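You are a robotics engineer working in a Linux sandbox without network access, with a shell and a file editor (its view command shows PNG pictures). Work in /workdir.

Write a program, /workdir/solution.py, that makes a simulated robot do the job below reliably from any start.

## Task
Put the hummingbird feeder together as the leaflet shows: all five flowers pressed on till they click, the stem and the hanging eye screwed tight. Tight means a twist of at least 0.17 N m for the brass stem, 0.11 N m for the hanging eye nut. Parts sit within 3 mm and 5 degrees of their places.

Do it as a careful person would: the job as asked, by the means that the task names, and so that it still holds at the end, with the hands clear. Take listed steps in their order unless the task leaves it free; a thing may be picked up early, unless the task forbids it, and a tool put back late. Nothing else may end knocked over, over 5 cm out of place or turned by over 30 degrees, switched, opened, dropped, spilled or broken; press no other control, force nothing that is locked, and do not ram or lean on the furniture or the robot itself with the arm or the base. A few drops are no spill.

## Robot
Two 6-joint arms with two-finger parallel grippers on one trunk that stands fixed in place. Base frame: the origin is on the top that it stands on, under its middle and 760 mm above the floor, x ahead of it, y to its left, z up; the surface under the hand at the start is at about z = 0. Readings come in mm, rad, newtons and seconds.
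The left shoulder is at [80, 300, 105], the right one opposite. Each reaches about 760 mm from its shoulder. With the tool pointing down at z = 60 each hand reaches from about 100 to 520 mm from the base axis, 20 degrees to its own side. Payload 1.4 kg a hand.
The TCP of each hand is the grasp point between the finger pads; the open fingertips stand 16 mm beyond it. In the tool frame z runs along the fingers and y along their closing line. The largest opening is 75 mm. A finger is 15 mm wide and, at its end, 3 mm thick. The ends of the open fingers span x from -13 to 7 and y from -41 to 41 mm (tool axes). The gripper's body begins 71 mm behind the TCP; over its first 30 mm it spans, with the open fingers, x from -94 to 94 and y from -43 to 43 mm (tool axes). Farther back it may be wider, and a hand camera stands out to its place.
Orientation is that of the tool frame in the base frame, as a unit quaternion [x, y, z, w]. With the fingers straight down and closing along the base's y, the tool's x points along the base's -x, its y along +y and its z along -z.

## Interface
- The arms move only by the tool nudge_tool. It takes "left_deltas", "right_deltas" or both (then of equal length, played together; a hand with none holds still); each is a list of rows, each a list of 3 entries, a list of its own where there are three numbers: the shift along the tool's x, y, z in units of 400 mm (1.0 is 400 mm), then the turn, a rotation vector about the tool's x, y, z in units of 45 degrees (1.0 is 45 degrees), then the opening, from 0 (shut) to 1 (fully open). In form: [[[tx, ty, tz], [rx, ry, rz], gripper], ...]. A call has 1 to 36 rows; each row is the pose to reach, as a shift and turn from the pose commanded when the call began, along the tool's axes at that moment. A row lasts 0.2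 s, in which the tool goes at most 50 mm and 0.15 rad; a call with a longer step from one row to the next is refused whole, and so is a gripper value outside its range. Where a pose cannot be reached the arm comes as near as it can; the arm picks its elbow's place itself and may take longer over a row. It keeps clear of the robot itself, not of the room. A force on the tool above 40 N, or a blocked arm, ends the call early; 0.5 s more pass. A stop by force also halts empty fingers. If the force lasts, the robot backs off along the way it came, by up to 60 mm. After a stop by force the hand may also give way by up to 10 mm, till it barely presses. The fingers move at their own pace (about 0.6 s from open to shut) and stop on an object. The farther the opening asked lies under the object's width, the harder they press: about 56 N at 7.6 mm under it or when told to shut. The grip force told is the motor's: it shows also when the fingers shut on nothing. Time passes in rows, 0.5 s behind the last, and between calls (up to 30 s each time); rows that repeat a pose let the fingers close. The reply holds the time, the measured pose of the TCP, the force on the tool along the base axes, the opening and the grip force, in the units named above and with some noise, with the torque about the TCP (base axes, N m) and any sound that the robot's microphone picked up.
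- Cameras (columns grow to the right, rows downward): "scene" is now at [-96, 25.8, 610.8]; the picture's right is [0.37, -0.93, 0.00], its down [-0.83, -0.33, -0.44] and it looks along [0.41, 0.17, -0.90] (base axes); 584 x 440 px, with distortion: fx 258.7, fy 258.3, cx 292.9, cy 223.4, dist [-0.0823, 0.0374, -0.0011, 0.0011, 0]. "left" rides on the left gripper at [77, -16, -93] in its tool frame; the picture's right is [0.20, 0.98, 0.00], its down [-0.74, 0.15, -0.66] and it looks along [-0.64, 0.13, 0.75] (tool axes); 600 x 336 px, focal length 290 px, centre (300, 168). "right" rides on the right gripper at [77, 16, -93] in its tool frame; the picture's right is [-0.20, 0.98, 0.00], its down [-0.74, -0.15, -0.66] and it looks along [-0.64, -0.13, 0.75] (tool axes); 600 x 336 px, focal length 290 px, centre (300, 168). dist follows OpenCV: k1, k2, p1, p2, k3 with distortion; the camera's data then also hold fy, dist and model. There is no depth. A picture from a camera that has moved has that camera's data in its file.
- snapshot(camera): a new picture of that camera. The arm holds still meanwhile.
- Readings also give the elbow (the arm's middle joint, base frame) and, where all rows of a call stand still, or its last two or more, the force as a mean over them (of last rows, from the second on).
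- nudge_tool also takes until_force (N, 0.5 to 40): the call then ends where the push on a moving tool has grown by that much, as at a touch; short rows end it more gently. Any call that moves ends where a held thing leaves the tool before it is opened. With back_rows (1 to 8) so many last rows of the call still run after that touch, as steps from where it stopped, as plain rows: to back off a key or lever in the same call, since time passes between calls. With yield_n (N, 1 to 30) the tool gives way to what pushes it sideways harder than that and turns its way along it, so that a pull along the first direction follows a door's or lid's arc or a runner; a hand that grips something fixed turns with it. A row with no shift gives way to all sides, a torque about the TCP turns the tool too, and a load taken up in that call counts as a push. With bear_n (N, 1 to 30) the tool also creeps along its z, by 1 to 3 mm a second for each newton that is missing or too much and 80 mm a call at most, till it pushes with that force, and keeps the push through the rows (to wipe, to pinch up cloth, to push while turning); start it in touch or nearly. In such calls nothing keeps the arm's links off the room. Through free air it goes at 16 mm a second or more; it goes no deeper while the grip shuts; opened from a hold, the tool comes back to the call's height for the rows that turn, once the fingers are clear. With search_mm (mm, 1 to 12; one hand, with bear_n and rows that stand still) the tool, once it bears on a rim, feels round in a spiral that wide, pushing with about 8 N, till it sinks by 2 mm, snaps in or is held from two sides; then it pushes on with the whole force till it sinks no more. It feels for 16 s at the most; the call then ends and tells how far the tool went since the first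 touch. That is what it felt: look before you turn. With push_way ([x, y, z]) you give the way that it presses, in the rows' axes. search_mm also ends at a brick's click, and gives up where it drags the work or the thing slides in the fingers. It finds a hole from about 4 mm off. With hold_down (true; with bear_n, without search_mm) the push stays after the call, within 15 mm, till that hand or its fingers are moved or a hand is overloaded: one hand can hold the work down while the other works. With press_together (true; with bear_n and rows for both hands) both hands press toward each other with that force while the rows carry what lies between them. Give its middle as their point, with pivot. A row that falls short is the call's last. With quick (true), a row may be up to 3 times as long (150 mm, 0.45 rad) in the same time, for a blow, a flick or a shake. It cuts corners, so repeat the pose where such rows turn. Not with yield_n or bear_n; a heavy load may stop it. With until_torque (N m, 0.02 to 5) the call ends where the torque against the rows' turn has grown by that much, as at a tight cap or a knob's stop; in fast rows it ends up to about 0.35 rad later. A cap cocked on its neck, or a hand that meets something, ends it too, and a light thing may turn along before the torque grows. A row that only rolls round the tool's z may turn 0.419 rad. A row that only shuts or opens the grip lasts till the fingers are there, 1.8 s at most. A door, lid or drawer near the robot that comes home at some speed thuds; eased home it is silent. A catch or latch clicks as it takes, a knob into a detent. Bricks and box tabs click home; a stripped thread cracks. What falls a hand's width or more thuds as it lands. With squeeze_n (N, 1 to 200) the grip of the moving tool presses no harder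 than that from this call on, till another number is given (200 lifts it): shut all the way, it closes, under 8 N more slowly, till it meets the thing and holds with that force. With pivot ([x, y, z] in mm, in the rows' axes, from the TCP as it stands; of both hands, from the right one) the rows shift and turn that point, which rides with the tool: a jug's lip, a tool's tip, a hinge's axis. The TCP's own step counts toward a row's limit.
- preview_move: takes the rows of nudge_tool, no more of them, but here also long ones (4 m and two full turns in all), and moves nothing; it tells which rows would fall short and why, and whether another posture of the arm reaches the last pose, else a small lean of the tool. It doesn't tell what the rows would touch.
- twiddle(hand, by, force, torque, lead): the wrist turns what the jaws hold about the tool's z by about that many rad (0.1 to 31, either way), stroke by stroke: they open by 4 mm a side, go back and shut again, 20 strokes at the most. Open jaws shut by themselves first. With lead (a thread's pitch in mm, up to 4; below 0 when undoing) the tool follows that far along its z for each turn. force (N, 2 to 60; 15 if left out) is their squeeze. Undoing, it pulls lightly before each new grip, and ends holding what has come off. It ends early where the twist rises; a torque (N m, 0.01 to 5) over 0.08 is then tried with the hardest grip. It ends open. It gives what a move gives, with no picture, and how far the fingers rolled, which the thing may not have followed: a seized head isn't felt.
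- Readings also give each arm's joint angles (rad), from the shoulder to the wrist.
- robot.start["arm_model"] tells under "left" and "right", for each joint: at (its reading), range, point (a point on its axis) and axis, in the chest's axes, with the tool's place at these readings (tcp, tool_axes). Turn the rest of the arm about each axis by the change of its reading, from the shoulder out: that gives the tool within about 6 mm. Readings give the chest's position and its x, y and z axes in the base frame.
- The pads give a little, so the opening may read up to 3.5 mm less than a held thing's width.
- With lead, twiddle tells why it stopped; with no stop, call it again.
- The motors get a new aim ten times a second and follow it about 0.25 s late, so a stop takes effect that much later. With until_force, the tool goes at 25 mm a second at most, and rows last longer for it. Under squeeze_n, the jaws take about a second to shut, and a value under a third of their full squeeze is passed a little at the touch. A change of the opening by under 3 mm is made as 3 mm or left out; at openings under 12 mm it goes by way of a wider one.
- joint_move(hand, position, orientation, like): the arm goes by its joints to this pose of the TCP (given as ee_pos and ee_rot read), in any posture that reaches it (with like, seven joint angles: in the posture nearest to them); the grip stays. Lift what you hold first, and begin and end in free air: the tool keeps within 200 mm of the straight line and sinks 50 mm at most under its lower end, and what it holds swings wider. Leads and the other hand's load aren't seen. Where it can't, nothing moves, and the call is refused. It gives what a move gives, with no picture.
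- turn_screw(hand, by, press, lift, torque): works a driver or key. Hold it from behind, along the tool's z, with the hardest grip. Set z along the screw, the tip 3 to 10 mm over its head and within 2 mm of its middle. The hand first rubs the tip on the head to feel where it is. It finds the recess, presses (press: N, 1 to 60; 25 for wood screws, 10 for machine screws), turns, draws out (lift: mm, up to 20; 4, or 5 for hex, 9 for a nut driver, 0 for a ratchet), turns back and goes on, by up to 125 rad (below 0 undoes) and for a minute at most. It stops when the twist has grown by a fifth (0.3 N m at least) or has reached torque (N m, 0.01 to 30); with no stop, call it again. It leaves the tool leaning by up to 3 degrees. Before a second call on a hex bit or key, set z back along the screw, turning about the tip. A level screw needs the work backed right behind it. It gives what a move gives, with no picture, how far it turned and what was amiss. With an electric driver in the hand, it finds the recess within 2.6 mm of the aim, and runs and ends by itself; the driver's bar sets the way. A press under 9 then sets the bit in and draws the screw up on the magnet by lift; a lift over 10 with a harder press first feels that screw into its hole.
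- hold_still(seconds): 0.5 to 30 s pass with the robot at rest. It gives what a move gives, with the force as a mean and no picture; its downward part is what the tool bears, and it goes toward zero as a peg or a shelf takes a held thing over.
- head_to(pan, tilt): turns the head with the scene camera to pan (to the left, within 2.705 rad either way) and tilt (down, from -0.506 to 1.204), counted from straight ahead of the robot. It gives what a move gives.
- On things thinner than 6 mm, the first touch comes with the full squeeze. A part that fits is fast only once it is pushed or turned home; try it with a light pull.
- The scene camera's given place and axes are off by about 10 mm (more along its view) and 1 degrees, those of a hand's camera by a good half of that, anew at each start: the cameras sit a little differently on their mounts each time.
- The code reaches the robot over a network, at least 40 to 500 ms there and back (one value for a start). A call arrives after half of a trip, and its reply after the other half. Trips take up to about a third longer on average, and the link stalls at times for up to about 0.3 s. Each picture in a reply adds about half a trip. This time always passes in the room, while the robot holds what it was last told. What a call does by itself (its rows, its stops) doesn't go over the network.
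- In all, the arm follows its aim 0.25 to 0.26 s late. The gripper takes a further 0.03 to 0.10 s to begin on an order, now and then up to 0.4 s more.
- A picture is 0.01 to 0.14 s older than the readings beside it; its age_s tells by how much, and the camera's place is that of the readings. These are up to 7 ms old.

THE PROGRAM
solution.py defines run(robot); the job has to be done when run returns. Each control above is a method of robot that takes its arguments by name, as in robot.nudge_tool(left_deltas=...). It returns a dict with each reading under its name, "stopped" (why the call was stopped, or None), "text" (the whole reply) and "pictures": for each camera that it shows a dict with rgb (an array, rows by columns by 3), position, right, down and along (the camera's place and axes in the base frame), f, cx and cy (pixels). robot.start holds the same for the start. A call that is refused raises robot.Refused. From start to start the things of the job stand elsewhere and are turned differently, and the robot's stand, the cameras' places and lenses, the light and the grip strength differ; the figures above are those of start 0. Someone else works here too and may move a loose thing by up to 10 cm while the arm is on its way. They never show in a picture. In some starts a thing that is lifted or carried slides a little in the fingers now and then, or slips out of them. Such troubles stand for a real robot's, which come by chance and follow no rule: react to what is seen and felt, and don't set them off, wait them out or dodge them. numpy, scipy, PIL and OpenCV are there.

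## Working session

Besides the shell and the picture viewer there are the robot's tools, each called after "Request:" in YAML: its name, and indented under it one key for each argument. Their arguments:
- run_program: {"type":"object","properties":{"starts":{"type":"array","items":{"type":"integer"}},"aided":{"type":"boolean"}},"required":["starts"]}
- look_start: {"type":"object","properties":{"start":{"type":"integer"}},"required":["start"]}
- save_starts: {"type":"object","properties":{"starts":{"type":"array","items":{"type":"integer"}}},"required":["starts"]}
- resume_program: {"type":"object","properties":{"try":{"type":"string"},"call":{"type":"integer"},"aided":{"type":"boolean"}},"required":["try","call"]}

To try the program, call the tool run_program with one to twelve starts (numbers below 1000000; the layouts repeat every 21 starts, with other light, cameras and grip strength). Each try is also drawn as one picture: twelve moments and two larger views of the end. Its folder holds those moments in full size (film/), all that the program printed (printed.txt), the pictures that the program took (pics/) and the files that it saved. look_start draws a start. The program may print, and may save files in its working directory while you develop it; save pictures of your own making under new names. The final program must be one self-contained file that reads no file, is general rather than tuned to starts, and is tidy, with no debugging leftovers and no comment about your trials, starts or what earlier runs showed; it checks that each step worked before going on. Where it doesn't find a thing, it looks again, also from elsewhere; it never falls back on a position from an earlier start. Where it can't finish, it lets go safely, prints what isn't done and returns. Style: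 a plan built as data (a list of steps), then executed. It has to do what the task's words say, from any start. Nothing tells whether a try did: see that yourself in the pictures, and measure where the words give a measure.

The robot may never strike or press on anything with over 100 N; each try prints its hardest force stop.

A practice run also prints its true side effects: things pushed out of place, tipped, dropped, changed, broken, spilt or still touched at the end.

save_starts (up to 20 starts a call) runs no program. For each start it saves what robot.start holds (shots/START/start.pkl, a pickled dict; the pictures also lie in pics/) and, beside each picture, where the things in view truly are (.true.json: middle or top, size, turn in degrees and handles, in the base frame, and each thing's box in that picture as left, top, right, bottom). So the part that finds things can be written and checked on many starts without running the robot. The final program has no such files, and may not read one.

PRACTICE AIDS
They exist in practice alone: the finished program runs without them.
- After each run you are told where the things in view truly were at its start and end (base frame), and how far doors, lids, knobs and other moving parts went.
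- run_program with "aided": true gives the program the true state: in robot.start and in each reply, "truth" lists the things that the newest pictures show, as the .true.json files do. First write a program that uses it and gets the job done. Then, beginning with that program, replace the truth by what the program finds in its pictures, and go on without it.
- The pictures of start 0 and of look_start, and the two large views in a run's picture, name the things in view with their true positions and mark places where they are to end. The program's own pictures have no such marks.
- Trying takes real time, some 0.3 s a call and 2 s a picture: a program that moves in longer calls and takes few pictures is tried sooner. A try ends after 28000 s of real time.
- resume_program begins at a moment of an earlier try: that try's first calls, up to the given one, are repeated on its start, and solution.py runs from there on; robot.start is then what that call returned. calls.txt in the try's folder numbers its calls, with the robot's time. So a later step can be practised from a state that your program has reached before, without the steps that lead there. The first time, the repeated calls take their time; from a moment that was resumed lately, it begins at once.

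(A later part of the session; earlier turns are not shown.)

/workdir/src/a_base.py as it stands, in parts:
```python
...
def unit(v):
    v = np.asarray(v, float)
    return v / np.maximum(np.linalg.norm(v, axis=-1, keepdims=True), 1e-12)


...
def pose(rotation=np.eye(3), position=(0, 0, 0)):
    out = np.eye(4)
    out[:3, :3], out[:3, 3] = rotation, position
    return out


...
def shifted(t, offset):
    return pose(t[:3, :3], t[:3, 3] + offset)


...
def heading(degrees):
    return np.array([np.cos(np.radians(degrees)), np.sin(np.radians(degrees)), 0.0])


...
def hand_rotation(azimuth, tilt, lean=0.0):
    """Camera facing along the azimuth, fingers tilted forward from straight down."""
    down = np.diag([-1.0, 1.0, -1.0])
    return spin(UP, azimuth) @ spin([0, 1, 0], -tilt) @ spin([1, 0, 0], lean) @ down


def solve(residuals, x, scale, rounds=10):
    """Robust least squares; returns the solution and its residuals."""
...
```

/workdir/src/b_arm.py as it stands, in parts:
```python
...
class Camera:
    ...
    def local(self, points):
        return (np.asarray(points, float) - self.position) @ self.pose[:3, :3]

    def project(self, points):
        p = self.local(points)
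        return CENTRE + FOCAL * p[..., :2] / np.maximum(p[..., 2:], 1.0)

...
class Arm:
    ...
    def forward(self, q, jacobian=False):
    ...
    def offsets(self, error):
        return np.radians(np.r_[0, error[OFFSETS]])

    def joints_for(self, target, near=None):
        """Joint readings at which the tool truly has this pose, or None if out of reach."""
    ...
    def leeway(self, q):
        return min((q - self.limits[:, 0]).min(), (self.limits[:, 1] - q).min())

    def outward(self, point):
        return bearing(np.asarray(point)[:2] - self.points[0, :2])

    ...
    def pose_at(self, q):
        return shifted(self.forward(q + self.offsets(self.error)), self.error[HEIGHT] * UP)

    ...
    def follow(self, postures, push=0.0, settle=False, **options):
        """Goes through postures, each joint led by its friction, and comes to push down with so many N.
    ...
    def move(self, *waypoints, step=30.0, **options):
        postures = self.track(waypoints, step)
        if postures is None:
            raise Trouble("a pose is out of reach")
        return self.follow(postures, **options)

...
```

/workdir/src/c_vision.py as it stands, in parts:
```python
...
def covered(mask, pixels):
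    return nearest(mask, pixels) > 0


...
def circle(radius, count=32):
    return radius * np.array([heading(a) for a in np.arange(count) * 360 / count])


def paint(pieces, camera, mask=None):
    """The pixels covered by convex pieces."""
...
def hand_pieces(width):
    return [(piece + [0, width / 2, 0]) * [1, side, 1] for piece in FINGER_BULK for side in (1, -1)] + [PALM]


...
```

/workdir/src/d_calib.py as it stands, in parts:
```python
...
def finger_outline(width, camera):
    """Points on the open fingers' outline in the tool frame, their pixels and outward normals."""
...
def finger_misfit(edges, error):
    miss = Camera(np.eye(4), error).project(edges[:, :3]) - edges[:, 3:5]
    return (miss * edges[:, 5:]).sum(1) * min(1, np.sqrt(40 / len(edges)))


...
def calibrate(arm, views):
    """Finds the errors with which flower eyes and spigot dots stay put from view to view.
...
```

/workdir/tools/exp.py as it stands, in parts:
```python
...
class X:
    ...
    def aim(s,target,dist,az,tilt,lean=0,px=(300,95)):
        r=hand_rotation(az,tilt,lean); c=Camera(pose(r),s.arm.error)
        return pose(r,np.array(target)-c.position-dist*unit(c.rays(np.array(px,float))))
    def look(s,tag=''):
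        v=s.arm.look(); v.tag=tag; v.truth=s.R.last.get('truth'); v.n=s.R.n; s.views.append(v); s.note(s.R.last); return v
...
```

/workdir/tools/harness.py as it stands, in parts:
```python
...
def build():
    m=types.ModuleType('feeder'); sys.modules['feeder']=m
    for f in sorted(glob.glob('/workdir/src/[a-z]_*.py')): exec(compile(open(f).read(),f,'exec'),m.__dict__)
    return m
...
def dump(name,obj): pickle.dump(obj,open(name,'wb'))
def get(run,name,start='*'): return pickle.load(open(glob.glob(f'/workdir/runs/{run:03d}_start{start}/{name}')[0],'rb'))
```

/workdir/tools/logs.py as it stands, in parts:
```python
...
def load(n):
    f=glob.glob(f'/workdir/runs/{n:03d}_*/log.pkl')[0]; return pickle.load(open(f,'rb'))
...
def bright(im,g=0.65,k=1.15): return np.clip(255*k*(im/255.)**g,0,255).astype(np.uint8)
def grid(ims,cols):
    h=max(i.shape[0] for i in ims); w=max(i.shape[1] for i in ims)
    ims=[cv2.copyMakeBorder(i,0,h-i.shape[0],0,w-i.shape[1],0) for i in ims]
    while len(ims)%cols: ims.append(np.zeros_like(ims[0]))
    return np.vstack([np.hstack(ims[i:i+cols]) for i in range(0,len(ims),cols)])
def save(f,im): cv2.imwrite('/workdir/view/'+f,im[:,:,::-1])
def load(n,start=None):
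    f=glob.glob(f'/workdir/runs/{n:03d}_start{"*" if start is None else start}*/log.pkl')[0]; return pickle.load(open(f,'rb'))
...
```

View /workdir/start0/pics/000_scene.png

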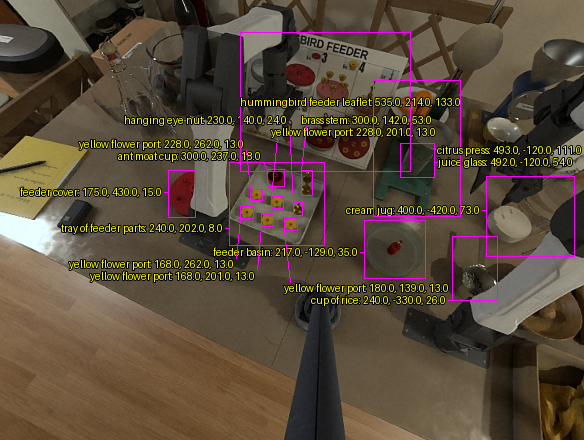

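```bash
cd /workdir; cat solution.py; ls shots/0 shots/0/pics; cat shots/1/pics/000_scene.true.json | head -c 3500; cat tools/overview.py
```

```text
import sys; sys.path.insert(0,'/workdir/tools')
from exp import *
def run(robot):
    x=X.resume(robot,25,'seated')
    try: main(x)
    finally: x.save()
def rel(x):
    v=x.look(); x.views.pop()
    d={t['name'].split()[-1]:t for t in v.truth if 'wal' not in t['name'] and 'rice' not in t['name']}; n,s,c=d['nut'],d['stem'],d['cover']
    return f"nut rel {wrap(n['yaw']-s['yaw'])} stem rel {wrap(s['yaw']-c['yaw'])} cover {c['yaw']} {s['centre'][:2]} t{s['tilt']}"
def main(x):
    arm=x.arm; c=x.d['c']; T=x.d['T']; arm.grip(0,squeeze_n=200); x.st('shut',T); T=shifted(T,-28*UP); arm.move(T,step=4); x.st('down',T); print(rel(x))
    for k in range(1,24):
        arm.move(turned(T,UP,-2.5*k,c)); r=arm.reply; w=arm.where(); print(k,'lag %.1f'%(wrap(bearing(-w[:3,0])-bearing(-T[:3,0])+2.5*k)),r['left_moment'][2],r['left_ft_force'],'w',r['left_opening'],rel(x),extra(r))
shots/0:
pics
start.pkl

shots/0/pics:
000_left.json
000_left.png
000_left.true.json
000_right.json
000_right.png
000_right.true.json
000_scene.json
000_scene.png
000_scene.true.json
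{"time_s": 0.0, "things": [{"name": "feeder basin", "centre": [271.0, -123.0, 35.0], "size": [148.0, 148.0, 69.0], "yaw": 151.0, "tilt": 0, "foot_top_z": [0.0, 69.0], "box": [366, 246, 397, 278]}, {"name": "feeder cover", "centre": [327.0, 428.0, 15.0], "size": [158.0, 158.0, 30.0], "yaw": -93.0, "tilt": 0, "foot_top_z": [0.0, 30.0], "box": [164, 315, 249, 354]}, {"name": "ant moat cup", "centre": [396.0, 249.0, 18.0], "size": [46.0, 44.0, 28.0], "yaw": 64.0, "tilt": 0, "foot_top_z": [4.0, 32.0], "box": [229, 287, 250, 304]}, {"name": "yellow flower port", "centre": [268.0, 262.0, 13.0], "size": [32.0, 32.0, 17.0], "yaw": 0.0, "tilt": 0, "foot_top_z": [4.0, 21.0], "box": [276, 303, 291, 316]}, {"name": "yellow flower port", "centre": [268.0, 201.0, 13.0], "size": [32.0, 32.0, 17.0], "yaw": 0.0, "tilt": 0, "foot_top_z": [4.0, 21.0], "box": [293, 295, 308, 307]}, {"name": "yellow flower port", "centre": [268.0, 140.0, 13.0], "size": [32.0, 32.0, 17.0], "yaw": 0.0, "tilt": 0, "foot_top_z": [4.0, 21.0], "box": [309, 288, 323, 299]}, {"name": "yellow flower port", "centre": [328.0, 262.0, 13.0], "size": [32.0, 32.0, 17.0], "yaw": 0.0, "tilt": 0, "foot_top_z": [4.0, 21.0], "box": [253, 298, 268, 310]}, {"name": "yellow flower port", "centre": [328.0, 201.0, 13.0], "size": [32.0, 32.0, 17.0], "yaw": 0.0, "tilt": 0, "foot_top_z": [4.0, 21.0], "box": [270, 291, 285, 302]}, {"name": "brass stem", "centre": [404.0, 167.0, 15.0], "size": [25.0, 25.0, 98.0], "yaw": 125.0, "tilt": 92, "foot_top_z": [1.0, 30.0], "box": [255, 274, 266, 294]}, {"name": "hanging eye nut", "centre": [330.0, 140.0, 24.0], "size": [26.0, 24.0, 41.0], "yaw": 0.0, "tilt": 0, "foot_top_z": [4.0, 45.0], "box": [287, 276, 298, 294]}, {"name": "cup of rice", "centre": [340.0, -330.0, 26.0], "size": [165.0, 78.0, 52.0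], "yaw": 0.0, "tilt": 0, "foot_top_z": [0.0, 52.0], "handles": [[389.0, -330.0, 50.0]], "box": [354, 233, 405, 257]}, {"name": "tray of feeder parts", "centre": [340.0, 202.0, 8.0], "size": [210.0, 210.0, 16.0], "yaw": -90.0, "tilt": 0, "foot_top_z": [0.0, 16.0], "box": [208, 278, 335, 324]}, {"name": "cream jug", "centre": [500.0, -420.0, 73.0], "size": [173.0, 120.0, 145.0], "yaw": -160.0, "tilt": 0, "foot_top_z": [0.0, 145.0], "handles": [[424.0, -447.0, 80.0]], "box": [348, 199, 373, 238]}, {"name": "walnut", "centre": [298.0, -459.0, 23.0], "size": [40.0, 32.0, 32.0], "yaw": -150.0, "tilt": 0, "foot_top_z": [7.0, 39.0], "box": [404, 233, 414, 236]}, {"name": "hummingbird feeder leaflet", "centre": [597.0, 194.0, 133.0], "size": [420.0, 193.0, 265.0], "yaw": -97.0, "tilt": 0, "foot_top_z": [0.0, 265.0], "box": [99, 168, 278, 314]}, {"name": "walnut", "centre": [334.0, -480.0, 23.0], "size": [40.0, 32.0, 32.0], "yaw": 90.0, "tilt": 0, "foot_top_z": [7.0, 39.0], "box": [395, 231, 405, 235]}]}import pickle, json, numpy as np, cv2, os
ims=[]
for s in range(21):
    if not os.path.exists(f'shots/{s}'): continue
    d=pickle.load(open(f'shots/{s}/start.pkl','rb'))
    p=d['pictures']['scene']
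    print('---',s,'cam',np.round(p['position']),np.round(p['along'],2),p['f'],d.get('head pan, tilt'), 'hand f',d['pictures']['left']['f'],d['pictures']['left']['rgb'].shape, d['chest position'])
    seen={}
    for c in ('scene','left','right'):
        t=json.load(open(f'shots/{s}/pics/000_{c}.true.json'))
        for th in t['things']:
            seen[(th['name'],tuple(th.get('centre',[])))]=th
    for (n,c),th in sorted(seen.items()):
        if n.split()[0] in('feeder','ant','brass','hanging','tray','hummingbird'):
            print('    ',n[:12],c,th.get('yaw'),th.get('tilt'),end=';')
    print()
    print('     fl',[(c,th.get('tilt')) for (n,c),th in sorted(seen.items()) if n.startswith('yellow')])
    im=cv2.resize(p['rgb'][:,:,::-1],(584,440)).copy()
    cv2.putText(im,str(s),(5,25),0,1,(0,255,0),2)
    ims.append(im)
for k in range(0,21,6):
    g=ims[k:k+6]
    while len(g)<6: g.append(np.zeros_like(ims[0]))
    cv2.imwrite(f'view/ov{k//6}.png',np.vstack([np.hstack(g[:3]),np.hstack(g[3:])]))
```

```bash
cd /workdir; cat > /tmp/t1.py <<'EOF'
import sys; sys.path.insert(0,'/workdir/tools')
from harness import *
F=build(); globals().update({k:v for k,v in F.__dict__.items() if not k.startswith('__')})
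class R: start=pickle.load(open('/workdir/shots/0/start.pkl','rb'))
arm=Arm(R)
print(arm.limits, arm.points, arm.axes)
for z in (154,172,190):
  for tilt in (12,16,20,25,30):
    row=[]
    for r in (240,280,320,360,400,440,480,520):
        p=np.r_[arm.points[0,:2],0]+r*heading(-70)+z*UP
        ok=[a for a in range(-130,131,10) if (lambda rr:arm.joints_for(pose(rr,p-rr[:,2]*(TIP-6))))(hand_rotation(-70+a,tilt)) is not None]
        row.append(f'{r}:{min(ok)},{max(ok)}' if ok else f'{r}:-')
    print(z,tilt,'  '.join(row))
EOF
python /tmp/t1.py
```

```text
[[-2.58  3.02]
 [-1.54  2.06]
 [ 0.03  3.05]
 [-1.54  1.54]
 [ 0.03  3.11]
 [-2.06  2.06]] [[ 60.  300.1  64.1]
 [ 80.  299.9 105. ]
 [192.3 298.7 343.9]
 [444.6 296.1 342.6]
 [482.9 295.7 268. ]
 [442.8 295.9 233.3]] [[ 0.    0.   -1.  ]
 [ 0.01  1.    0.  ]
 [ 0.01  1.    0.  ]
 [ 0.01  1.    0.  ]
 [ 1.   -0.01 -0.02]
 [ 0.02  0.01  1.  ]]
154 12 240:-90,90  280:-90,90  320:-90,90  360:-70,70  400:-50,50  440:-  480:-  520:-
154 16 240:-90,90  280:-90,90  320:-80,80  360:-80,80  400:-60,60  440:-30,30  480:-  520:-
154 20 240:-80,80  280:-80,80  320:-80,80  360:-80,80  400:-70,70  440:-50,50  480:-10,10  520:-
154 25 240:-80,80  280:-80,80  320:-80,80  360:-80,80  400:-70,70  440:-60,60  480:-40,40  520:-
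154 30 240:-80,80  280:-80,80  320:-80,80  360:-80,80  400:-70,70  440:-60,60  480:-50,50  520:-30,30
172 12 240:-70,70  280:-70,70  320:-70,70  360:-50,50  400:0,0  440:-  480:-  520:-
172 16 240:-70,70  280:-70,70  320:-70,70  360:-60,60  400:-40,40  440:-  480:-  520:-
172 20 240:-70,70  280:-70,70  320:-70,70  360:-70,70  400:-50,60  440:-40,40  480:-  520:-
172 25 240:-70,70  280:-70,70  320:-70,70  360:-70,70  400:-60,60  440:-50,50  480:-30,30  520:-
172 30 240:-70,70  280:-70,70  320:-70,70  360:-70,70  400:-60,60  440:-60,60  480:-40,40  520:-10,10
190 12 240:-50,50  280:-50,50  320:-40,40  360:-10,10  400:-  440:-  480:-  520:-
190 16 240:-60,60  280:-60,60  320:-50,50  360:-40,40  400:-20,20  440:-  480:-  520:-
190 20 240:-60,60  280:-60,60  320:-60,60  360:-50,50  400:-40,40  440:-10,10  480:-  520:-
190 25 240:-60,60  280:-60,60  320:-60,60  360:-60,60  400:-50,50  440:-40,40  480:0,0  520:-
190 30 240:-60,60  280:-70,70  320:-70,70  360:-60,60  400:-60,60  440:-50,50  480:-30,30  520:-
```

```bash
cd /workdir; cat > /tmp/t2.py <<'EOF'
import sys; sys.path.insert(0,'/workdir/tools')
from harness import *
from logs import *
F=build()
arm,V,T=get(12,'views.pkl',10)
save('a.png',grid([bright(v.rgb) for v in V[:4]],2))
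EOF
python /tmp/t2.py
```

```text
(no output)
```

View /workdir/view/a.png

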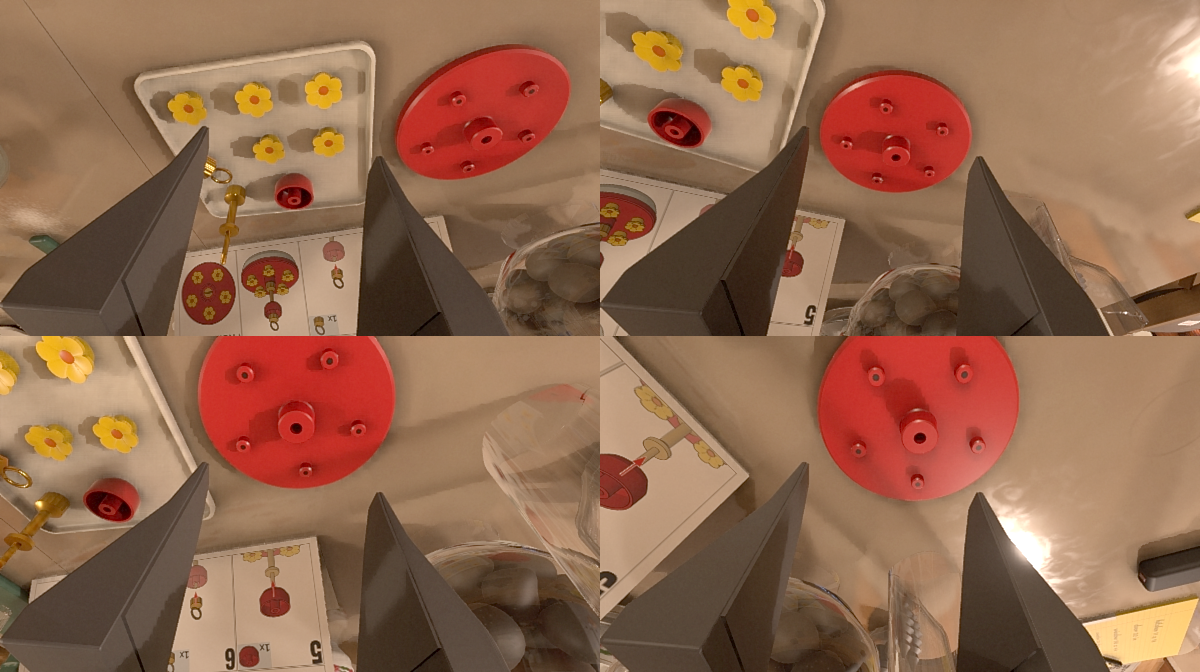

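```bash
cd /workdir; cat > tools/pickviews.py <<'EOF'
import sys; sys.path.insert(0,'/workdir/tools')
from harness import *
import itertools,json
F=build(); globals().update({k:v for k,v in F.__dict__.items() if not k.startswith('__')})
class R: start=pickle.load(open('/workdir/shots/0/start.pkl','rb'))
arm=Arm(R); E0=np.zeros(12)
hidden=cv2.dilate(paint(hand_pieces(75),Camera(np.eye(4),E0)),np.ones((25,25),np.uint8))
def vis(c,P,far):
    px=c.project(P); return (np.abs(px-CENTRE)<CENTRE-14).all(-1)&~covered(hidden,px)&(np.linalg.norm(P-c.position,axis=1)<far)&(c.local(P)[:,2]>20)
cells=np.array([[x,y,14] for x in range(130,470,20) for y in range(-230,530,20) if np.hypot(x-60,y-300)>110],float)
lay=[]
for x0,cx,cy in ((240,175,430),(290,260,420),(340,330,430),(240,320,440),(340,190,420)):
    lay.append(np.r_[[[x0-72,y,18.5] for y in (140,201,262)],[[x0-12,y,18.5] for y in (201,262)],circle(51,5)+[cx,cy,20.5]])
C=[]
rng=np.random.default_rng(0)
import os
if os.path.exists('/tmp/cands.pkl'): C=pickle.load(open('/tmp/cands.pkl','rb'))
else:
  while len(C)<1500:
    p=[rng.choice(range(160,350,10)),rng.choice(range(-100,470,10)),rng.choice([150,150,160,180,200])]
    if np.hypot(p[0],p[1])<210 or np.hypot(p[0]-60,p[1]-300)<140: continue
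    az=int(round(arm.outward(p)/10)*10+rng.choice(range(-130,131,10))); t=rng.choice([-10,-5,0,5,10,20,30]); l=rng.choice([-20,-10,0,0,10,20])
    T=pose(hand_rotation(az,t,l),p); q=arm.joints_for(T)
    if q is None or arm.leeway(q)<0.16: continue
    c=Camera(T,E0); v=vis(c,cells,360); info=[]
    def cam(e,dq=0): 
        return Camera(shifted(arm.forward(q+dq+arm.offsets(e)),e[5]*UP),e)
    cs=[cam(1e-3*e) for e in np.eye(12)]; cp=[cam(E0,JOINT_PLAY*e) for e in np.eye(6)]
    for L in lay:
        m=np.nonzero(vis(c,L,330)&np.r_[[True]*5,np.linalg.norm(L[5:]-c.position,axis=1)<280])[0]
        if (m>=5).sum()<3: m=m[m<5]
        if not len(m): info.append(np.zeros((32,32))); continue
        P=L[m]; b=c.project(P); J=np.zeros((2*len(m),32))
        for i in range(12): J[:,i]=((cs[i].project(P)-b)/1e-3).ravel()
        for k,i in enumerate(m):
            for a in (0,1): J[2*k:2*k+2,12+2*i+a]=c.project(P[k]+np.eye(3)[a])-b[k]
        M=np.array([(x.project(P)-b).ravel() for x in cp]); S=M.T@M+0.15**2*np.eye(len(J))
        info.append(J.T@np.linalg.solve(S,J))
    C.append(dict(spec=(tuple(int(a) for a in p),az,int(t),int(l)),v=v,ray=unit(cells-c.position),info=np.array(info),q=q))
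  pickle.dump(C,open('/tmp/cands.pkl','wb'))
# prior incl. fingers
pts,px,nr=finger_outline(75,Camera(np.eye(4),E0)); edges=np.c_[pts,px,nr]
Jf=np.stack([(finger_misfit(edges,1e-3*e)-finger_misfit(edges,E0))/1e-3/0.25 for e in np.eye(12)],1)
P0=np.eye(32)*1e-4; P0[:12,:12]=np.diag(1/ERROR_SPREAD**2)+Jf.T@Jf
for i in range(5):
    a,b=5+i,5+(i+1)%5; d=unit(lay[0][a]-lay[0][b])[:2]; j=np.zeros(32); j[12+2*a:14+2*a]=d; j[12+2*b:14+2*b]=-d; P0+=np.outer(j,j)/0.2**2
# quantities of interest: tool position change over strokes, tilt, heights
def tools(e):
    out=[]
    for z in (60,155):
        ps=[]
        for q in QW[z]:
            t=shifted(arm.forward(q+arm.offsets(e)),e[5]*UP); ps.append(t)
        out+=[ps[0][:2,3]-ps[1][:2,3],ps[2][:2,3]-ps[1][:2,3]]+[[p[2,3]] for p in ps]+[100*p[2,:3] for p in ps]
    return np.concatenate(out)
QW={z:[arm.joints_for(pose(hand_rotation(-68+a,12),[190,-25,z])) for a in (-60,0,60)] for z in (60,155)}
G=np.stack([(tools(1e-3*e)-tools(E0))/1e-3 for e in np.eye(12)],1)
def calq(info): return np.mean([np.sqrt(np.trace(G@np.linalg.inv(P0+i)[:12,:12]@G.T)/len(G)) for i in info])
def cover(S):
    V=np.array([c['v'] for c in S]); Rr=np.array([c['ray'] for c in S]); d=np.einsum('anc,bnc->abn',Rr,Rr)
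    two=((d<np.cos(np.radians(20)))&V[:,None]&V[None]).any((0,1)); return two.mean(),(V.sum(0)>=3).mean(),V.any(0).mean(),two
def obj(S):
    a,b,c,_=cover(S); return 3*a+b+c-0.6*np.log(calq(sum(s['info'] for s in S)))
S=[]
N=14
for k in range(N): S.append(max(C[k%2::2],key=lambda c:obj(S+[c])))
for rep in range(1):
    for k in range(N):
        O=S[:k]+S[k+1:]; S[k]=max(C,key=lambda c:obj(O+[c]))
a,b,c,two=cover(S); print(a,b,c,calq(sum(s['info'] for s in S)),'prior',calq(np.zeros((1,32,32))))
# order
Q=np.array([s['q'] for s in S]); D=np.abs((Q[:,None]-Q[None])*[1.5,1,1,1,1,.7]).max(2); best=None; d0=np.abs(Q-arm.rest).max(1)
for it in range(300):
    o=list(rng.permutation(N)); L=lambda o:d0[o[0]]+sum(D[a,b] for a,b in zip(o,o[1:]))-2*Q[o[-1],0]
    imp=True
    while imp:
        imp=False
        for i in range(N):
            for j in range(i+2,N+1):
                n=o[:i]+o[i:j][::-1]+o[j:]
                if L(n)<L(o)-1e-9: o=n; imp=True
    if best is None or L(o)<best[0]: best=(L(o),o)
    if it>15: break
print([S[i]['spec'] for i in best[1]])
for x in range(450,120,-20): print(''.join('#' if any(two[(cells[:,0]==x)&(cells[:,1]==y)]) else '.' for y in range(510,-240,-20)),x)
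EOF
time python tools/pickviews.py
```

```text
0.9240506329113924 0.7262658227848101 0.9873417721518988 0.28835670123241514 prior 5.662452988351816
[((230, 320, 150), -60, 20, 10), ((290, 430, 150), -80, -10, 10), ((260, 380, 150), 80, 5, -20), ((260, 410, 150), 150, -10, 0), ((290, 370, 150), 90, 20, -20), ((340, 220, 150), 70, -5, -10), ((270, 120, 150), 20, -5, -10), ((270, -50, 160), 30, 5, -20), ((190, -100, 160), -70, 20, 0), ((230, 30, 150), -60, 10, 0), ((230, 180, 150), -70, 0, 10), ((310, 160, 150), -130, -10, 10), ((250, -40, 150), -110, 20, 0), ((250, -60, 150), -140, 5, 10)]
#########.....###...#######.....##.... 450
#############################.#.#####. 430
#####################################. 410
####################################.. 390
.###################################.. 370
.###################################.. 350
###################################### 330
###################################### 310
###################################### 290
###################################### 270
..#################################### 250
..############################.####### 230
.##############################.###### 210
.####################.################ 190
######################.###.########### 170
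########......########..###.#########. 150
#######........###.###.#####.########. 130
real	0m42.056s
user	0m41.565s
sys	0m0.365s
```

```bash
cd /workdir; cat > solution.py <<'EOF'
import sys; sys.path.insert(0,'/workdir/tools')
from exp import *
SURVEY=[((230, 320, 150), -60, 20, 10), ((290, 430, 150), -80, -10, 10), ((260, 380, 150), 80, 5, -20), ((260, 410, 150), 150, -10, 0), ((290, 370, 150), 90, 20, -20), ((340, 220, 150), 70, -5, -10), ((270, 120, 150), 20, -5, -10), ((270, -50, 160), 30, 5, -20), ((190, -100, 160), -70, 20, 0), ((230, 30, 150), -60, 10, 0), ((230, 180, 150), -70, 0, 10), ((310, 160, 150), -130, -10, 10), ((250, -40, 150), -110, 20, 0), ((250, -60, 150), -140, 5, 10)]
def go(arm,T):
    q0,q1=arm.aim,arm.joints_for(T); a,b=arm.pose_at(q0),T
    n=int(max(np.linalg.norm(a[:3,3]-b[:3,3])/35,np.abs(q1-q0).max()/0.11))+2
    P=[q0+(q1-q0)*(i+1)/n for i in range(n)]
    for q in P:
        while arm.pose_at(q)[2,3]<min(a[2,3],b[2,3])-3: q[1]-=0.01
    arm.follow(P+[q1],settle=True)
def run(robot):
    x=X(robot); arm=x.arm; t0=time.time()
    try:
        arm.move(pose(hand_rotation(0,8),[330,290,150]))
        for p,az,t,l in SURVEY:
            go(arm,pose(hand_rotation(az,t,l),p)); x.look('s')
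        print('calib',calibrate(arm,x.views),arm.error,time.time()-t0)
        cov=np.array(x.true['cover']['centre']); tray=np.mean([f for f in x.true['flowers']],0)
        for tg,L in ((cov,((190,-40,5,0),(170,40,0,0))),(tray,((260,50,15,-10),(235,0,0,0),(250,-50,10,15)))):
            for dist,daz,tilt,lean in L:
                T=x.aim(tg,dist,arm.outward(tg)+daz,tilt,lean)
                if arm.joints_for(T) is not None: go(arm,T); x.look('h')
    finally:
        for v in x.views:
            for k in ('ratio','channels','mask','solid','hidden'): delattr(v,k)
        dump('views.pkl',(arm,x.views,x.true))
EOF
```

```text
(no output)
```

Request:
run_program:
  starts: [1,2,4]
  aided: true

```text
start 1: the program ran to its end; ended at 121 s after 40 calls; force stops 0; side effects: none; picture: runs/027_start1/film.png
truly, at the start (base frame, mm): feeder basin middle [271.0, -123.0, 35.0], turned 151.0 degrees; feeder cover middle [327.0, 428.0, 15.0], turned -93.0 degrees; ant moat cup middle [396.0, 249.0, 18.0], turned 64.0 degrees; yellow flower port middle [268.0, 262.0, 13.0], turned 0.0 degrees; yellow flower port middle [268.0, 201.0, 13.0], turned 0.0 degrees; yellow flower port middle [268.0, 140.0, 13.0], turned 0.0 degrees; yellow flower port middle [328.0, 262.0, 13.0], turned 0.0 degrees; yellow flower port middle [328.0, 201.0, 13.0], turned 0.0 degrees; brass stem middle [404.0, 167.0, 15.0], turned 125.0 degrees; hanging eye nut middle [330.0, 140.0, 24.0], turned 0.0 degrees; cup of rice middle [340.0, -330.0, 26.0], turned 0.0 degrees; tray of feeder parts middle [340.0, 202.0, 8.0], turned -90.0 degrees; cream jug middle [500.0, -420.0, 73.0], turned -160.0 degrees; walnut middle [298.0, -459.0, 23.0], turned -150.0 degrees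; hummingbird feeder leaflet middle [597.0, 194.0, 133.0], turned -97.0 degrees; walnut middle [334.0, -480.0, 23.0], turned 90.0 degrees
truly, at the end (base frame, mm): feeder basin middle [271.0, -123.0, 35.0], turned 151.0 degrees; feeder cover middle [327.0, 428.0, 15.0], turned -93.0 degrees; ant moat cup middle [396.0, 249.0, 18.0], turned 64.0 degrees; yellow flower port middle [268.0, 262.0, 13.0], turned 0.0 degrees; yellow flower port middle [268.0, 201.0, 13.0], turned 0.0 degrees; yellow flower port middle [268.0, 140.0, 13.0], turned 0.0 degrees; yellow flower port middle [328.0, 262.0, 13.0], turned 0.0 degrees; yellow flower port middle [328.0, 201.0, 13.0], turned 0.0 degrees; brass stem middle [404.0, 167.0, 15.0], turned 125.0 degrees; hanging eye nut middle [330.0, 140.0, 24.0], turned 0.0 degrees; cup of rice middle [340.0, -330.0, 26.0], turned 0.0 degrees; cream jug middle [500.0, -420.0, 73.0], turned -160.0 degrees; tray of feeder parts middle [340.0, 202.0, 8.0], turned -90.0 degrees; walnut middle [298.0, -459.0, 23.0], turned -150.0 degrees; walnut middle [334.0, -480.0, 23.0], turned 90.0 degrees; nut bowl middle [310.0, -480.0, 21.0], turned 0.0 degrees
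calib 37 [-0.03  0.29  2.5  -0.18 -2.02 -0.63  5.03  3.26 11.01 -0.32 -0.05 -0.06] 85.55086851119995

start 2: the program ran to its end; ended at 135 s after 40 calls; force stops 0; side effects: none; picture: runs/027_start2/film.png
truly, at the start (base frame, mm): feeder basin middle [336.0, -116.0, 35.0], turned 100.0 degrees; feeder cover middle [293.0, 447.0, 15.0], turned 165.0 degrees; ant moat cup middle [394.0, 275.0, 18.0], turned -64.0 degrees; yellow flower port middle [268.0, 262.0, 13.0], turned 0.0 degrees; yellow flower port middle [268.0, 201.0, 13.0], turned 0.0 degrees; yellow flower port middle [268.0, 140.0, 13.0], turned 0.0 degrees; yellow flower port middle [322.0, 275.0, 13.0], turned 50.0 degrees; yellow flower port middle [328.0, 201.0, 13.0], turned 0.0 degrees; brass stem middle [395.0, 172.0, 15.0], turned -120.0 degrees; hanging eye nut middle [401.0, 115.0, 16.0], turned -96.0 degrees; cup of rice middle [340.0, -330.0, 26.0], turned 0.0 degrees; tray of feeder parts middle [340.0, 202.0, 8.0], turned -90.0 degrees; cream jug middle [500.0, -420.0, 73.0], turned -160.0 degrees; hummingbird feeder leaflet middle [594.0, 208.0, 133.0], turned -88.0 degrees; walnut middle [334.0, -480.0, 23.0], turned 90.0 degrees; nut bowl middle [310.0, -480.0, 21.0], turned 0.0 degrees
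truly, at the end (base frame, mm): feeder basin middle [336.0, -116.0, 35.0], turned 100.0 degrees; feeder cover middle [293.0, 447.0, 15.0], turned 165.0 degrees; ant moat cup middle [394.0, 275.0, 18.0], turned -64.0 degrees; yellow flower port middle [268.0, 262.0, 13.0], turned 0.0 degrees; yellow flower port middle [268.0, 201.0, 13.0], turned 0.0 degrees; yellow flower port middle [268.0, 140.0, 13.0], turned 0.0 degrees; yellow flower port middle [322.0, 275.0, 13.0], turned 50.0 degrees; yellow flower port middle [328.0, 201.0, 13.0], turned 0.0 degrees; brass stem middle [395.0, 172.0, 15.0], turned -120.0 degrees; hanging eye nut middle [401.0, 115.0, 16.0], turned -96.0 degrees; cup of rice middle [340.0, -330.0, 26.0], turned 0.0 degrees; cream jug middle [500.0, -420.0, 73.0], turned -160.0 degrees; tray of feeder parts middle [340.0, 202.0, 8.0], turned -90.0 degrees; walnut middle [334.0, -480.0, 23.0], turned 90.0 degrees; nut bowl middle [310.0, -480.0, 21.0], turned 0.0 degrees; juice glass middle [592.0, -120.0, 54.0], turned -90.0 degrees
truly, parts that move: wire bail turns from 0 (shut) to 115 (open) degrees: 0 at the start, 0 to 0 on the way, 0 at the end
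calib 33 [ 0.03  0.79 -0.31  0.1  -1.81  3.48 -3.3   3.51  6.43 -0.53 -0.35 -0.36] 95.80826210975647

start 4: the program ran to its end; ended at 130 s after 40 calls; force stops 0; side effects: none; picture: runs/027_start4/film.png
truly, at the start (base frame, mm): feeder basin middle [320.0, -123.0, 35.0], turned 50.0 degrees; feeder cover middle [297.0, 447.0, 15.0], turned 106.0 degrees; ant moat cup middle [398.0, 269.0, 18.0], turned -68.0 degrees; yellow flower port middle [393.0, 204.0, 13.0], turned -66.0 degrees; brass stem middle [400.0, 142.0, 53.0], turned 0.0 degrees; cup of rice middle [340.0, -330.0, 26.0], turned 0.0 degrees; tray of feeder parts middle [340.0, 202.0, 8.0], turned -90.0 degrees; cream jug middle [500.0, -420.0, 73.0], turned -160.0 degrees; walnut middle [298.0, -459.0, 23.0], turned -150.0 degrees; walnut middle [334.0, -480.0, 23.0], turned 90.0 degrees; nut bowl middle [310.0, -480.0, 21.0], turned 0.0 degrees; hummingbird feeder leaflet middle [618.0, 208.0, 133.0], turned -84.0 degrees; juice glass middle [592.0, -120.0, 54.0], turned -90.0 degrees; citrus press middle [593.0, -120.0, 111.0], turned -90.0 degrees; glass water bottle middle [385.0, 615.0, 153.0], turned 20.0 degrees; glass globe vase middle [555.0, 575.0, 122.0], turned 0.0 degrees
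truly, at the end (base frame, mm): feeder basin middle [320.0, -123.0, 35.0], turned 50.0 degrees; ant moat cup middle [398.0, 269.0, 18.0], turned -68.0 degrees; yellow flower port middle [268.0, 262.0, 13.0], turned 0.0 degrees; yellow flower port middle [268.0, 201.0, 13.0], turned 0.0 degrees; yellow flower port middle [268.0, 140.0, 13.0], turned 0.0 degrees; yellow flower port middle [328.0, 262.0, 13.0], turned 0.0 degrees; yellow flower port middle [393.0, 204.0, 13.0], turned -66.0 degrees; brass stem middle [400.0, 142.0, 53.0], turned 0.0 degrees; hanging eye nut middle [330.0, 140.0, 24.0], turned 0.0 degrees; cup of rice middle [340.0, -330.0, 26.0], turned 0.0 degrees; tray of feeder parts middle [340.0, 202.0, 8.0], turned -90.0 degrees; cream jug middle [500.0, -420.0, 73.0], turned -160.0 degrees; walnut middle [298.0, -459.0, 23.0], turned -150.0 degrees; walnut middle [334.0, -480.0, 23.0], turned 90.0 degrees; nut bowl middle [310.0, -480.0, 21.0], turned 0.0 degrees; juice glass middle [592.0, -120.0, 54.0], turned -90.0 degrees
truly, parts that move: nutcracker lever turns from -7 (shut) to 100 (open) degrees: 100 at the start, 100 to 100 on the way, 100 at the end; citrus press lever turns from -6 (shut) to 100 (open) degrees: 100 at the start, 100 to 100 on the way, 100 at the end; measure button slides from 0 (shut) to 3 (open) mm: -0 at the start, -0 to -0 on the way, -0 at the end
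calib 35 [ 0.05  0.4  -3.4  -1.28 -0.55  4.24 -1.48 -3.31  0.53 -0.17 -0.53  0.25] 93.06552386283875
```

Request:
run_program:
  starts: [0,9,14,16,17,19]
  aided: true

```text
start 0: the program ran to its end; ended at 141 s after 41 calls; force stops 0; side effects: none; picture: runs/028_start0/film.png
truly, at the start (base frame, mm): feeder basin middle [217.0, -129.0, 35.0], turned 30.0 degrees; feeder cover middle [175.0, 430.0, 15.0], turned -91.0 degrees; ant moat cup middle [300.0, 237.0, 18.0], turned -90.0 degrees; yellow flower port middle [168.0, 262.0, 13.0], turned 0.0 degrees; yellow flower port middle [168.0, 201.0, 13.0], turned 0.0 degrees; yellow flower port middle [180.0, 139.0, 13.0], turned -40.0 degrees; yellow flower port middle [228.0, 262.0, 13.0], turned 0.0 degrees; yellow flower port middle [228.0, 201.0, 13.0], turned 0.0 degrees; brass stem middle [300.0, 142.0, 53.0], turned 0.0 degrees; hanging eye nut middle [230.0, 140.0, 24.0], turned 0.0 degrees; cream jug middle [400.0, -420.0, 73.0], turned -160.0 degrees; hummingbird feeder leaflet middle [535.0, 214.0, 133.0], turned -89.0 degrees; tray of feeder parts middle [240.0, 202.0, 8.0], turned -90.0 degrees; cup of rice middle [240.0, -330.0, 26.0], turned 0.0 degrees; juice glass middle [492.0, -120.0, 54.0], turned -90.0 degrees; citrus press middle [493.0, -120.0, 111.0], turned -90.0 degrees
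truly, at the end (base frame, mm): feeder basin middle [217.0, -129.0, 35.0], turned 30.0 degrees; feeder cover middle [175.0, 430.0, 15.0], turned -91.0 degrees; ant moat cup middle [300.0, 237.0, 18.0], turned -90.0 degrees; yellow flower port middle [168.0, 262.0, 13.0], turned 0.0 degrees; yellow flower port middle [168.0, 201.0, 13.0], turned 0.0 degrees; yellow flower port middle [180.0, 139.0, 13.0], turned -40.0 degrees; yellow flower port middle [228.0, 262.0, 13.0], turned 0.0 degrees; yellow flower port middle [228.0, 201.0, 13.0], turned 0.0 degrees; brass stem middle [300.0, 142.0, 53.0], turned 0.0 degrees; hanging eye nut middle [230.0, 140.0, 24.0], turned 0.0 degrees; cream jug middle [400.0, -420.0, 73.0], turned -160.0 degrees; tray of feeder parts middle [240.0, 202.0, 8.0], turned -90.0 degrees; cup of rice middle [240.0, -330.0, 26.0], turned 0.0 degrees; juice glass middle [492.0, -120.0, 54.0], turned -90.0 degrees; citrus press middle [493.0, -120.0, 111.0], turned -90.0 degrees; walnut middle [234.0, -480.0, 23.0], turned 90.0 degrees
calib 26 [ 0.02  0.7   5.24 -1.18  0.91 -1.09 -2.28  5.19  6.39 -0.28 -0.17  0.4 ] 111.52888345718384

start 9: the program ran to its end; ended at 128 s after 41 calls; force stops 0; side effects: none; picture: runs/028_start9/film.png
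truly, at the start (base frame, mm): feeder basin middle [263.0, -142.0, 35.0], turned 5.0 degrees; feeder cover middle [284.0, 421.0, 15.0], turned -89.0 degrees; ant moat cup middle [350.0, 237.0, 18.0], turned -90.0 degrees; yellow flower port middle [218.0, 262.0, 13.0], turned 0.0 degrees; yellow flower port middle [218.0, 201.0, 13.0], turned 0.0 degrees; yellow flower port middle [278.0, 262.0, 13.0], turned 0.0 degrees; yellow flower port middle [278.0, 201.0, 13.0], turned 0.0 degrees; brass stem middle [337.0, 170.0, 15.0], turned -20.0 degrees; hanging eye nut middle [280.0, 140.0, 24.0], turned 0.0 degrees; cream jug middle [450.0, -420.0, 73.0], turned -160.0 degrees; cup of rice middle [290.0, -330.0, 26.0], turned 0.0 degrees; hummingbird feeder leaflet middle [552.0, 211.0, 133.0], turned -82.0 degrees; tray of feeder parts middle [290.0, 202.0, 8.0], turned -90.0 degrees; juice glass middle [542.0, -120.0, 54.0], turned -90.0 degrees; walnut middle [284.0, -480.0, 23.0], turned 90.0 degrees; walnut middle [248.0, -459.0, 23.0], turned -150.0 degrees
truly, at the end (base frame, mm): feeder basin middle [263.0, -142.0, 35.0], turned 5.0 degrees; feeder cover middle [284.0, 421.0, 15.0], turned -89.0 degrees; ant moat cup middle [350.0, 237.0, 18.0], turned -90.0 degrees; yellow flower port middle [218.0, 262.0, 13.0], turned 0.0 degrees; yellow flower port middle [218.0, 201.0, 13.0], turned 0.0 degrees; yellow flower port middle [218.0, 140.0, 13.0], turned 0.0 degrees; yellow flower port middle [278.0, 262.0, 13.0], turned 0.0 degrees; yellow flower port middle [278.0, 201.0, 13.0], turned 0.0 degrees; brass stem middle [337.0, 170.0, 15.0], turned -20.0 degrees; hanging eye nut middle [280.0, 140.0, 24.0], turned 0.0 degrees; cream jug middle [450.0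, -420.0, 73.0], turned -160.0 degrees; tray of feeder parts middle [290.0, 202.0, 8.0], turned -90.0 degrees; cup of rice middle [290.0, -330.0, 26.0], turned 0.0 degrees; walnut middle [284.0, -480.0, 23.0], turned 90.0 degrees; juice glass middle [542.0, -120.0, 54.0], turned -90.0 degrees; walnut middle [248.0, -459.0, 23.0], turned -150.0 degrees
calib 34 [ 0.39 -0.52 -0.48  1.12 -2.38  0.25 -3.24  5.49 -5.39 -0.1  -0.53  0.65] 102.69341397285461

start 14: the program ran to its end; ended at 128 s after 40 calls; force stops 0; side effects: none; picture: runs/028_start14/film.png
truly, at the start (base frame, mm): feeder basin middle [265.0, -91.0, 35.0], turned -144.0 degrees; feeder cover middle [300.0, 431.0, 15.0], turned 96.0 degrees; ant moat cup middle [400.0, 237.0, 18.0], turned -90.0 degrees; yellow flower port middle [268.0, 262.0, 13.0], turned 0.0 degrees; yellow flower port middle [268.0, 201.0, 13.0], turned 0.0 degrees; yellow flower port middle [268.0, 140.0, 13.0], turned 0.0 degrees; yellow flower port middle [339.0, 253.0, 13.0], turned -149.0 degrees; yellow flower port middle [328.0, 201.0, 13.0], turned 0.0 degrees; brass stem middle [400.0, 142.0, 53.0], turned 0.0 degrees; hanging eye nut middle [350.0, 123.0, 16.0], turned 122.0 degrees; cup of rice middle [340.0, -330.0, 26.0], turned 0.0 degrees; tray of feeder parts middle [340.0, 202.0, 8.0], turned -90.0 degrees; cream jug middle [500.0, -420.0, 73.0], turned -160.0 degrees; hummingbird feeder leaflet middle [573.0, 222.0, 133.0], turned -91.0 degrees; walnut middle [298.0, -459.0, 23.0], turned -150.0 degrees; walnut middle [334.0, -480.0, 23.0], turned 90.0 degrees
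truly, at the end (base frame, mm): feeder basin middle [265.0, -91.0, 35.0], turned -144.0 degrees; feeder cover middle [300.0, 431.0, 15.0], turned 96.0 degrees; ant moat cup middle [400.0, 237.0, 18.0], turned -90.0 degrees; yellow flower port middle [268.0, 262.0, 13.0], turned 0.0 degrees; yellow flower port middle [268.0, 201.0, 13.0], turned 0.0 degrees; yellow flower port middle [268.0, 140.0, 13.0], turned 0.0 degrees; yellow flower port middle [339.0, 253.0, 13.0], turned -149.0 degrees; yellow flower port middle [328.0, 201.0, 13.0], turned 0.0 degrees; brass stem middle [400.0, 142.0, 53.0], turned 0.0 degrees; hanging eye nut middle [350.0, 123.0, 16.0], turned 122.0 degrees; cup of rice middle [340.0, -330.0, 26.0], turned 0.0 degrees; cream jug middle [500.0, -420.0, 73.0], turned -160.0 degrees; tray of feeder parts middle [340.0, 202.0, 8.0], turned -90.0 degrees; nut bowl middle [310.0, -480.0, 21.0], turned 0.0 degrees; juice glass middle [592.0, -120.0, 54.0], turned -90.0 degrees; citrus press middle [593.0, -120.0, 111.0], turned -90.0 degrees
calib 41 [ 0.16  0.11  0.88 -0.77  3.09  1.24  1.19 -9.17  4.92  0.06 -0.14  0.03] 104.85998296737671

start 16: the program ran to its end; ended at 129 s after 40 calls; force stops 0; side effects: none; picture: runs/028_start16/film.png
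truly, at the start (base frame, mm): feeder basin middle [325.0, -132.0, 35.0], turned -9.0 degrees; feeder cover middle [316.0, 425.0, 15.0], turned -79.0 degrees; ant moat cup middle [401.0, 215.0, 18.0], turned -92.0 degrees; yellow flower port middle [269.0, 245.0, 13.0], turned -2.0 degrees; yellow flower port middle [267.0, 184.0, 13.0], turned -2.0 degrees; yellow flower port middle [329.0, 243.0, 13.0], turned -2.0 degrees; yellow flower port middle [327.0, 182.0, 13.0], turned -2.0 degrees; brass stem middle [370.0, 166.0, 15.0], turned 104.0 degrees; hanging eye nut middle [328.0, 121.0, 24.0], turned -2.0 degrees; cup of rice middle [340.0, -330.0, 26.0], turned 0.0 degrees; tray of feeder parts middle [339.0, 182.0, 8.0], turned -92.0 degrees; cream jug middle [500.0, -420.0, 73.0], turned -160.0 degrees; hummingbird feeder leaflet middle [589.0, 213.0, 133.0], turned -85.0 degrees; walnut middle [298.0, -459.0, 23.0], turned -150.0 degrees; walnut middle [334.0, -480.0, 23.0], turned 90.0 degrees; nut bowl middle [310.0, -480.0, 21.0], turned 0.0 degrees
truly, at the end (base frame, mm): feeder basin middle [325.0, -132.0, 35.0], turned -9.0 degrees; feeder cover middle [316.0, 425.0, 15.0], turned -79.0 degrees; ant moat cup middle [401.0, 215.0, 18.0], turned -92.0 degrees; yellow flower port middle [269.0, 245.0, 13.0], turned -2.0 degrees; yellow flower port middle [267.0, 184.0, 13.0], turned -2.0 degrees; yellow flower port middle [265.0, 123.0, 13.0], turned -2.0 degrees; yellow flower port middle [329.0, 243.0, 13.0], turned -2.0 degrees; yellow flower port middle [327.0, 182.0, 13.0], turned -2.0 degrees; brass stem middle [370.0, 166.0, 15.0], turned 104.0 degrees; hanging eye nut middle [328.0, 121.0, 24.0], turned -2.0 degrees; cup of rice middle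 [340.0, -330.0, 26.0], turned 0.0 degrees; cream jug middle [500.0, -420.0, 73.0], turned -160.0 degrees; tray of feeder parts middle [339.0, 182.0, 8.0], turned -92.0 degrees; walnut middle [298.0, -459.0, 23.0], turned -150.0 degrees; walnut middle [334.0, -480.0, 23.0], turned 90.0 degrees; nut bowl middle [310.0, -480.0, 21.0], turned 0.0 degrees
calib 39 [-0.38 -0.14 -2.13  1.5  -0.04  0.34 -2.99 -8.11 -0.51 -0.1  -0.1  -0.23] 105.82988166809082

start 17: the program ran to its end; ended at 121 s after 40 calls; force stops 0; side effects: none; picture: runs/028_start17/film.png
truly, at the start (base frame, mm): feeder basin middle [331.0, -95.0, 35.0], turned 174.0 degrees; feeder cover middle [282.0, 443.0, 15.0], turned -12.0 degrees; ant moat cup middle [407.0, 270.0, 18.0], turned -159.0 degrees; yellow flower port middle [268.0, 262.0, 13.0], turned 0.0 degrees; yellow flower port middle [268.0, 201.0, 13.0], turned 0.0 degrees; yellow flower port middle [268.0, 140.0, 13.0], turned 0.0 degrees; yellow flower port middle [328.0, 262.0, 13.0], turned 0.0 degrees; yellow flower port middle [343.0, 193.0, 13.0], turned -115.0 degrees; brass stem middle [400.0, 142.0, 53.0], turned 0.0 degrees; hanging eye nut middle [322.0, 128.0, 16.0], turned 109.0 degrees; cup of rice middle [340.0, -330.0, 26.0], turned 0.0 degrees; tray of feeder parts middle [340.0, 202.0, 8.0], turned -90.0 degrees; cream jug middle [500.0, -420.0, 73.0], turned -160.0 degrees; walnut middle [334.0, -480.0, 23.0], turned 90.0 degrees; hummingbird feeder leaflet middle [606.0, 206.0, 133.0], turned -91.0 degrees; nut bowl middle [310.0, -480.0, 21.0], turned 0.0 degrees
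truly, at the end (base frame, mm): feeder basin middle [331.0, -95.0, 35.0], turned 174.0 degrees; feeder cover middle [282.0, 443.0, 15.0], turned -12.0 degrees; ant moat cup middle [407.0, 270.0, 18.0], turned -159.0 degrees; yellow flower port middle [268.0, 262.0, 13.0], turned 0.0 degrees; yellow flower port middle [268.0, 201.0, 13.0], turned 0.0 degrees; yellow flower port middle [268.0, 140.0, 13.0], turned 0.0 degrees; yellow flower port middle [328.0, 262.0, 13.0], turned 0.0 degrees; yellow flower port middle [343.0, 193.0, 13.0], turned -115.0 degrees; brass stem middle [400.0, 142.0, 53.0], turned 0.0 degrees; hanging eye nut middle [322.0, 128.0, 16.0], turned 109.0 degrees; cup of rice middle [340.0, -330.0, 26.0], turned 0.0 degrees; cream jug middle [500.0, -420.0, 73.0], turned -160.0 degrees; tray of feeder parts middle [340.0, 202.0, 8.0], turned -90.0 degrees; walnut middle [334.0, -480.0, 23.0], turned 90.0 degrees; nut bowl middle [310.0, -480.0, 21.0], turned 0.0 degrees; juice glass middle [592.0, -120.0, 54.0], turned -90.0 degrees
truly, parts that move: wire bail turns from 0 (shut) to 115 (open) degrees: 0 at the start, 0 to 0 on the way, 0 at the end
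calib 34 [-0.08 -0.15  2.56 -0.   -0.76 -2.69 -3.33 -2.7  16.88 -0.67  0.09  0.16] 95.6275544166565

start 19: the program ran to its end; ended at 121 s after 40 calls; force stops 0; side effects: none; picture: runs/028_start19/film.png
truly, at the start (base frame, mm): feeder basin middle [293.0, -99.0, 35.0], turned 161.0 degrees; feeder cover middle [269.0, 411.0, 15.0], turned -94.0 degrees; ant moat cup middle [350.0, 237.0, 18.0], turned -90.0 degrees; yellow flower port middle [218.0, 262.0, 13.0], turned 0.0 degrees; brass stem middle [350.0, 142.0, 53.0], turned 0.0 degrees; cream jug middle [450.0, -420.0, 73.0], turned -160.0 degrees; cup of rice middle [290.0, -330.0, 26.0], turned 0.0 degrees; hummingbird feeder leaflet middle [556.0, 207.0, 133.0], turned -86.0 degrees; tray of feeder parts middle [290.0, 202.0, 8.0], turned -90.0 degrees; juice glass middle [542.0, -120.0, 54.0], turned -90.0 degrees; nut bowl middle [260.0, -480.0, 21.0], turned 0.0 degrees; citrus press middle [543.0, -120.0, 111.0], turned -90.0 degrees; glass globe vase middle [505.0, 575.0, 122.0], turned 0.0 degrees; glass water bottle middle [335.0, 615.0, 153.0], turned 20.0 degrees; butter churn middle [631.0, -578.0, 127.0], turned -90.0 degrees; nutcracker lever middle [465.0, -650.0, 200.0], turned to 100.0 degrees (shut -7.0, open 100.0)
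truly, at the end (base frame, mm): feeder basin middle [293.0, -99.0, 35.0], turned 161.0 degrees; feeder cover middle [269.0, 411.0, 15.0], turned -94.0 degrees; ant moat cup middle [350.0, 237.0, 18.0], turned -90.0 degrees; yellow flower port middle [218.0, 262.0, 13.0], turned 0.0 degrees; yellow flower port middle [218.0, 201.0, 13.0], turned 0.0 degrees; yellow flower port middle [235.0, 129.0, 13.0], turned 35.0 degrees; yellow flower port middle [278.0, 262.0, 13.0], turned 0.0 degrees; yellow flower port middle [278.0, 201.0, 13.0], turned 0.0 degrees; brass stem middle [350.0, 142.0, 53.0], turned 0.0 degrees; hanging eye nut middle [303.0, 137.0, 16.0], turned -114.0 degrees; cream jug middle [450.0, -420.0, 73.0], turned -160.0 degrees; tray of feeder parts middle [290.0, 202.0, 8.0], turned -90.0 degrees; cup of rice middle [290.0, -330.0, 26.0], turned 0.0 degrees; juice glass middle [542.0, -120.0, 54.0], turned -90.0 degrees; nut bowl middle [260.0, -480.0, 21.0], turned 0.0 degrees; citrus press middle [543.0, -120.0, 111.0], turned -90.0 degrees
truly, parts that move: nutcracker lever turns from -7 (shut) to 100 (open) degrees: 100 at the start, 100 to 100 on the way, 100 at the end
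calib 41 [ 0.01 -0.26  1.8   0.34  0.29 -1.72  1.41  4.58 -5.55  0.17 -0.48 -0.43] 98.23642110824585
```

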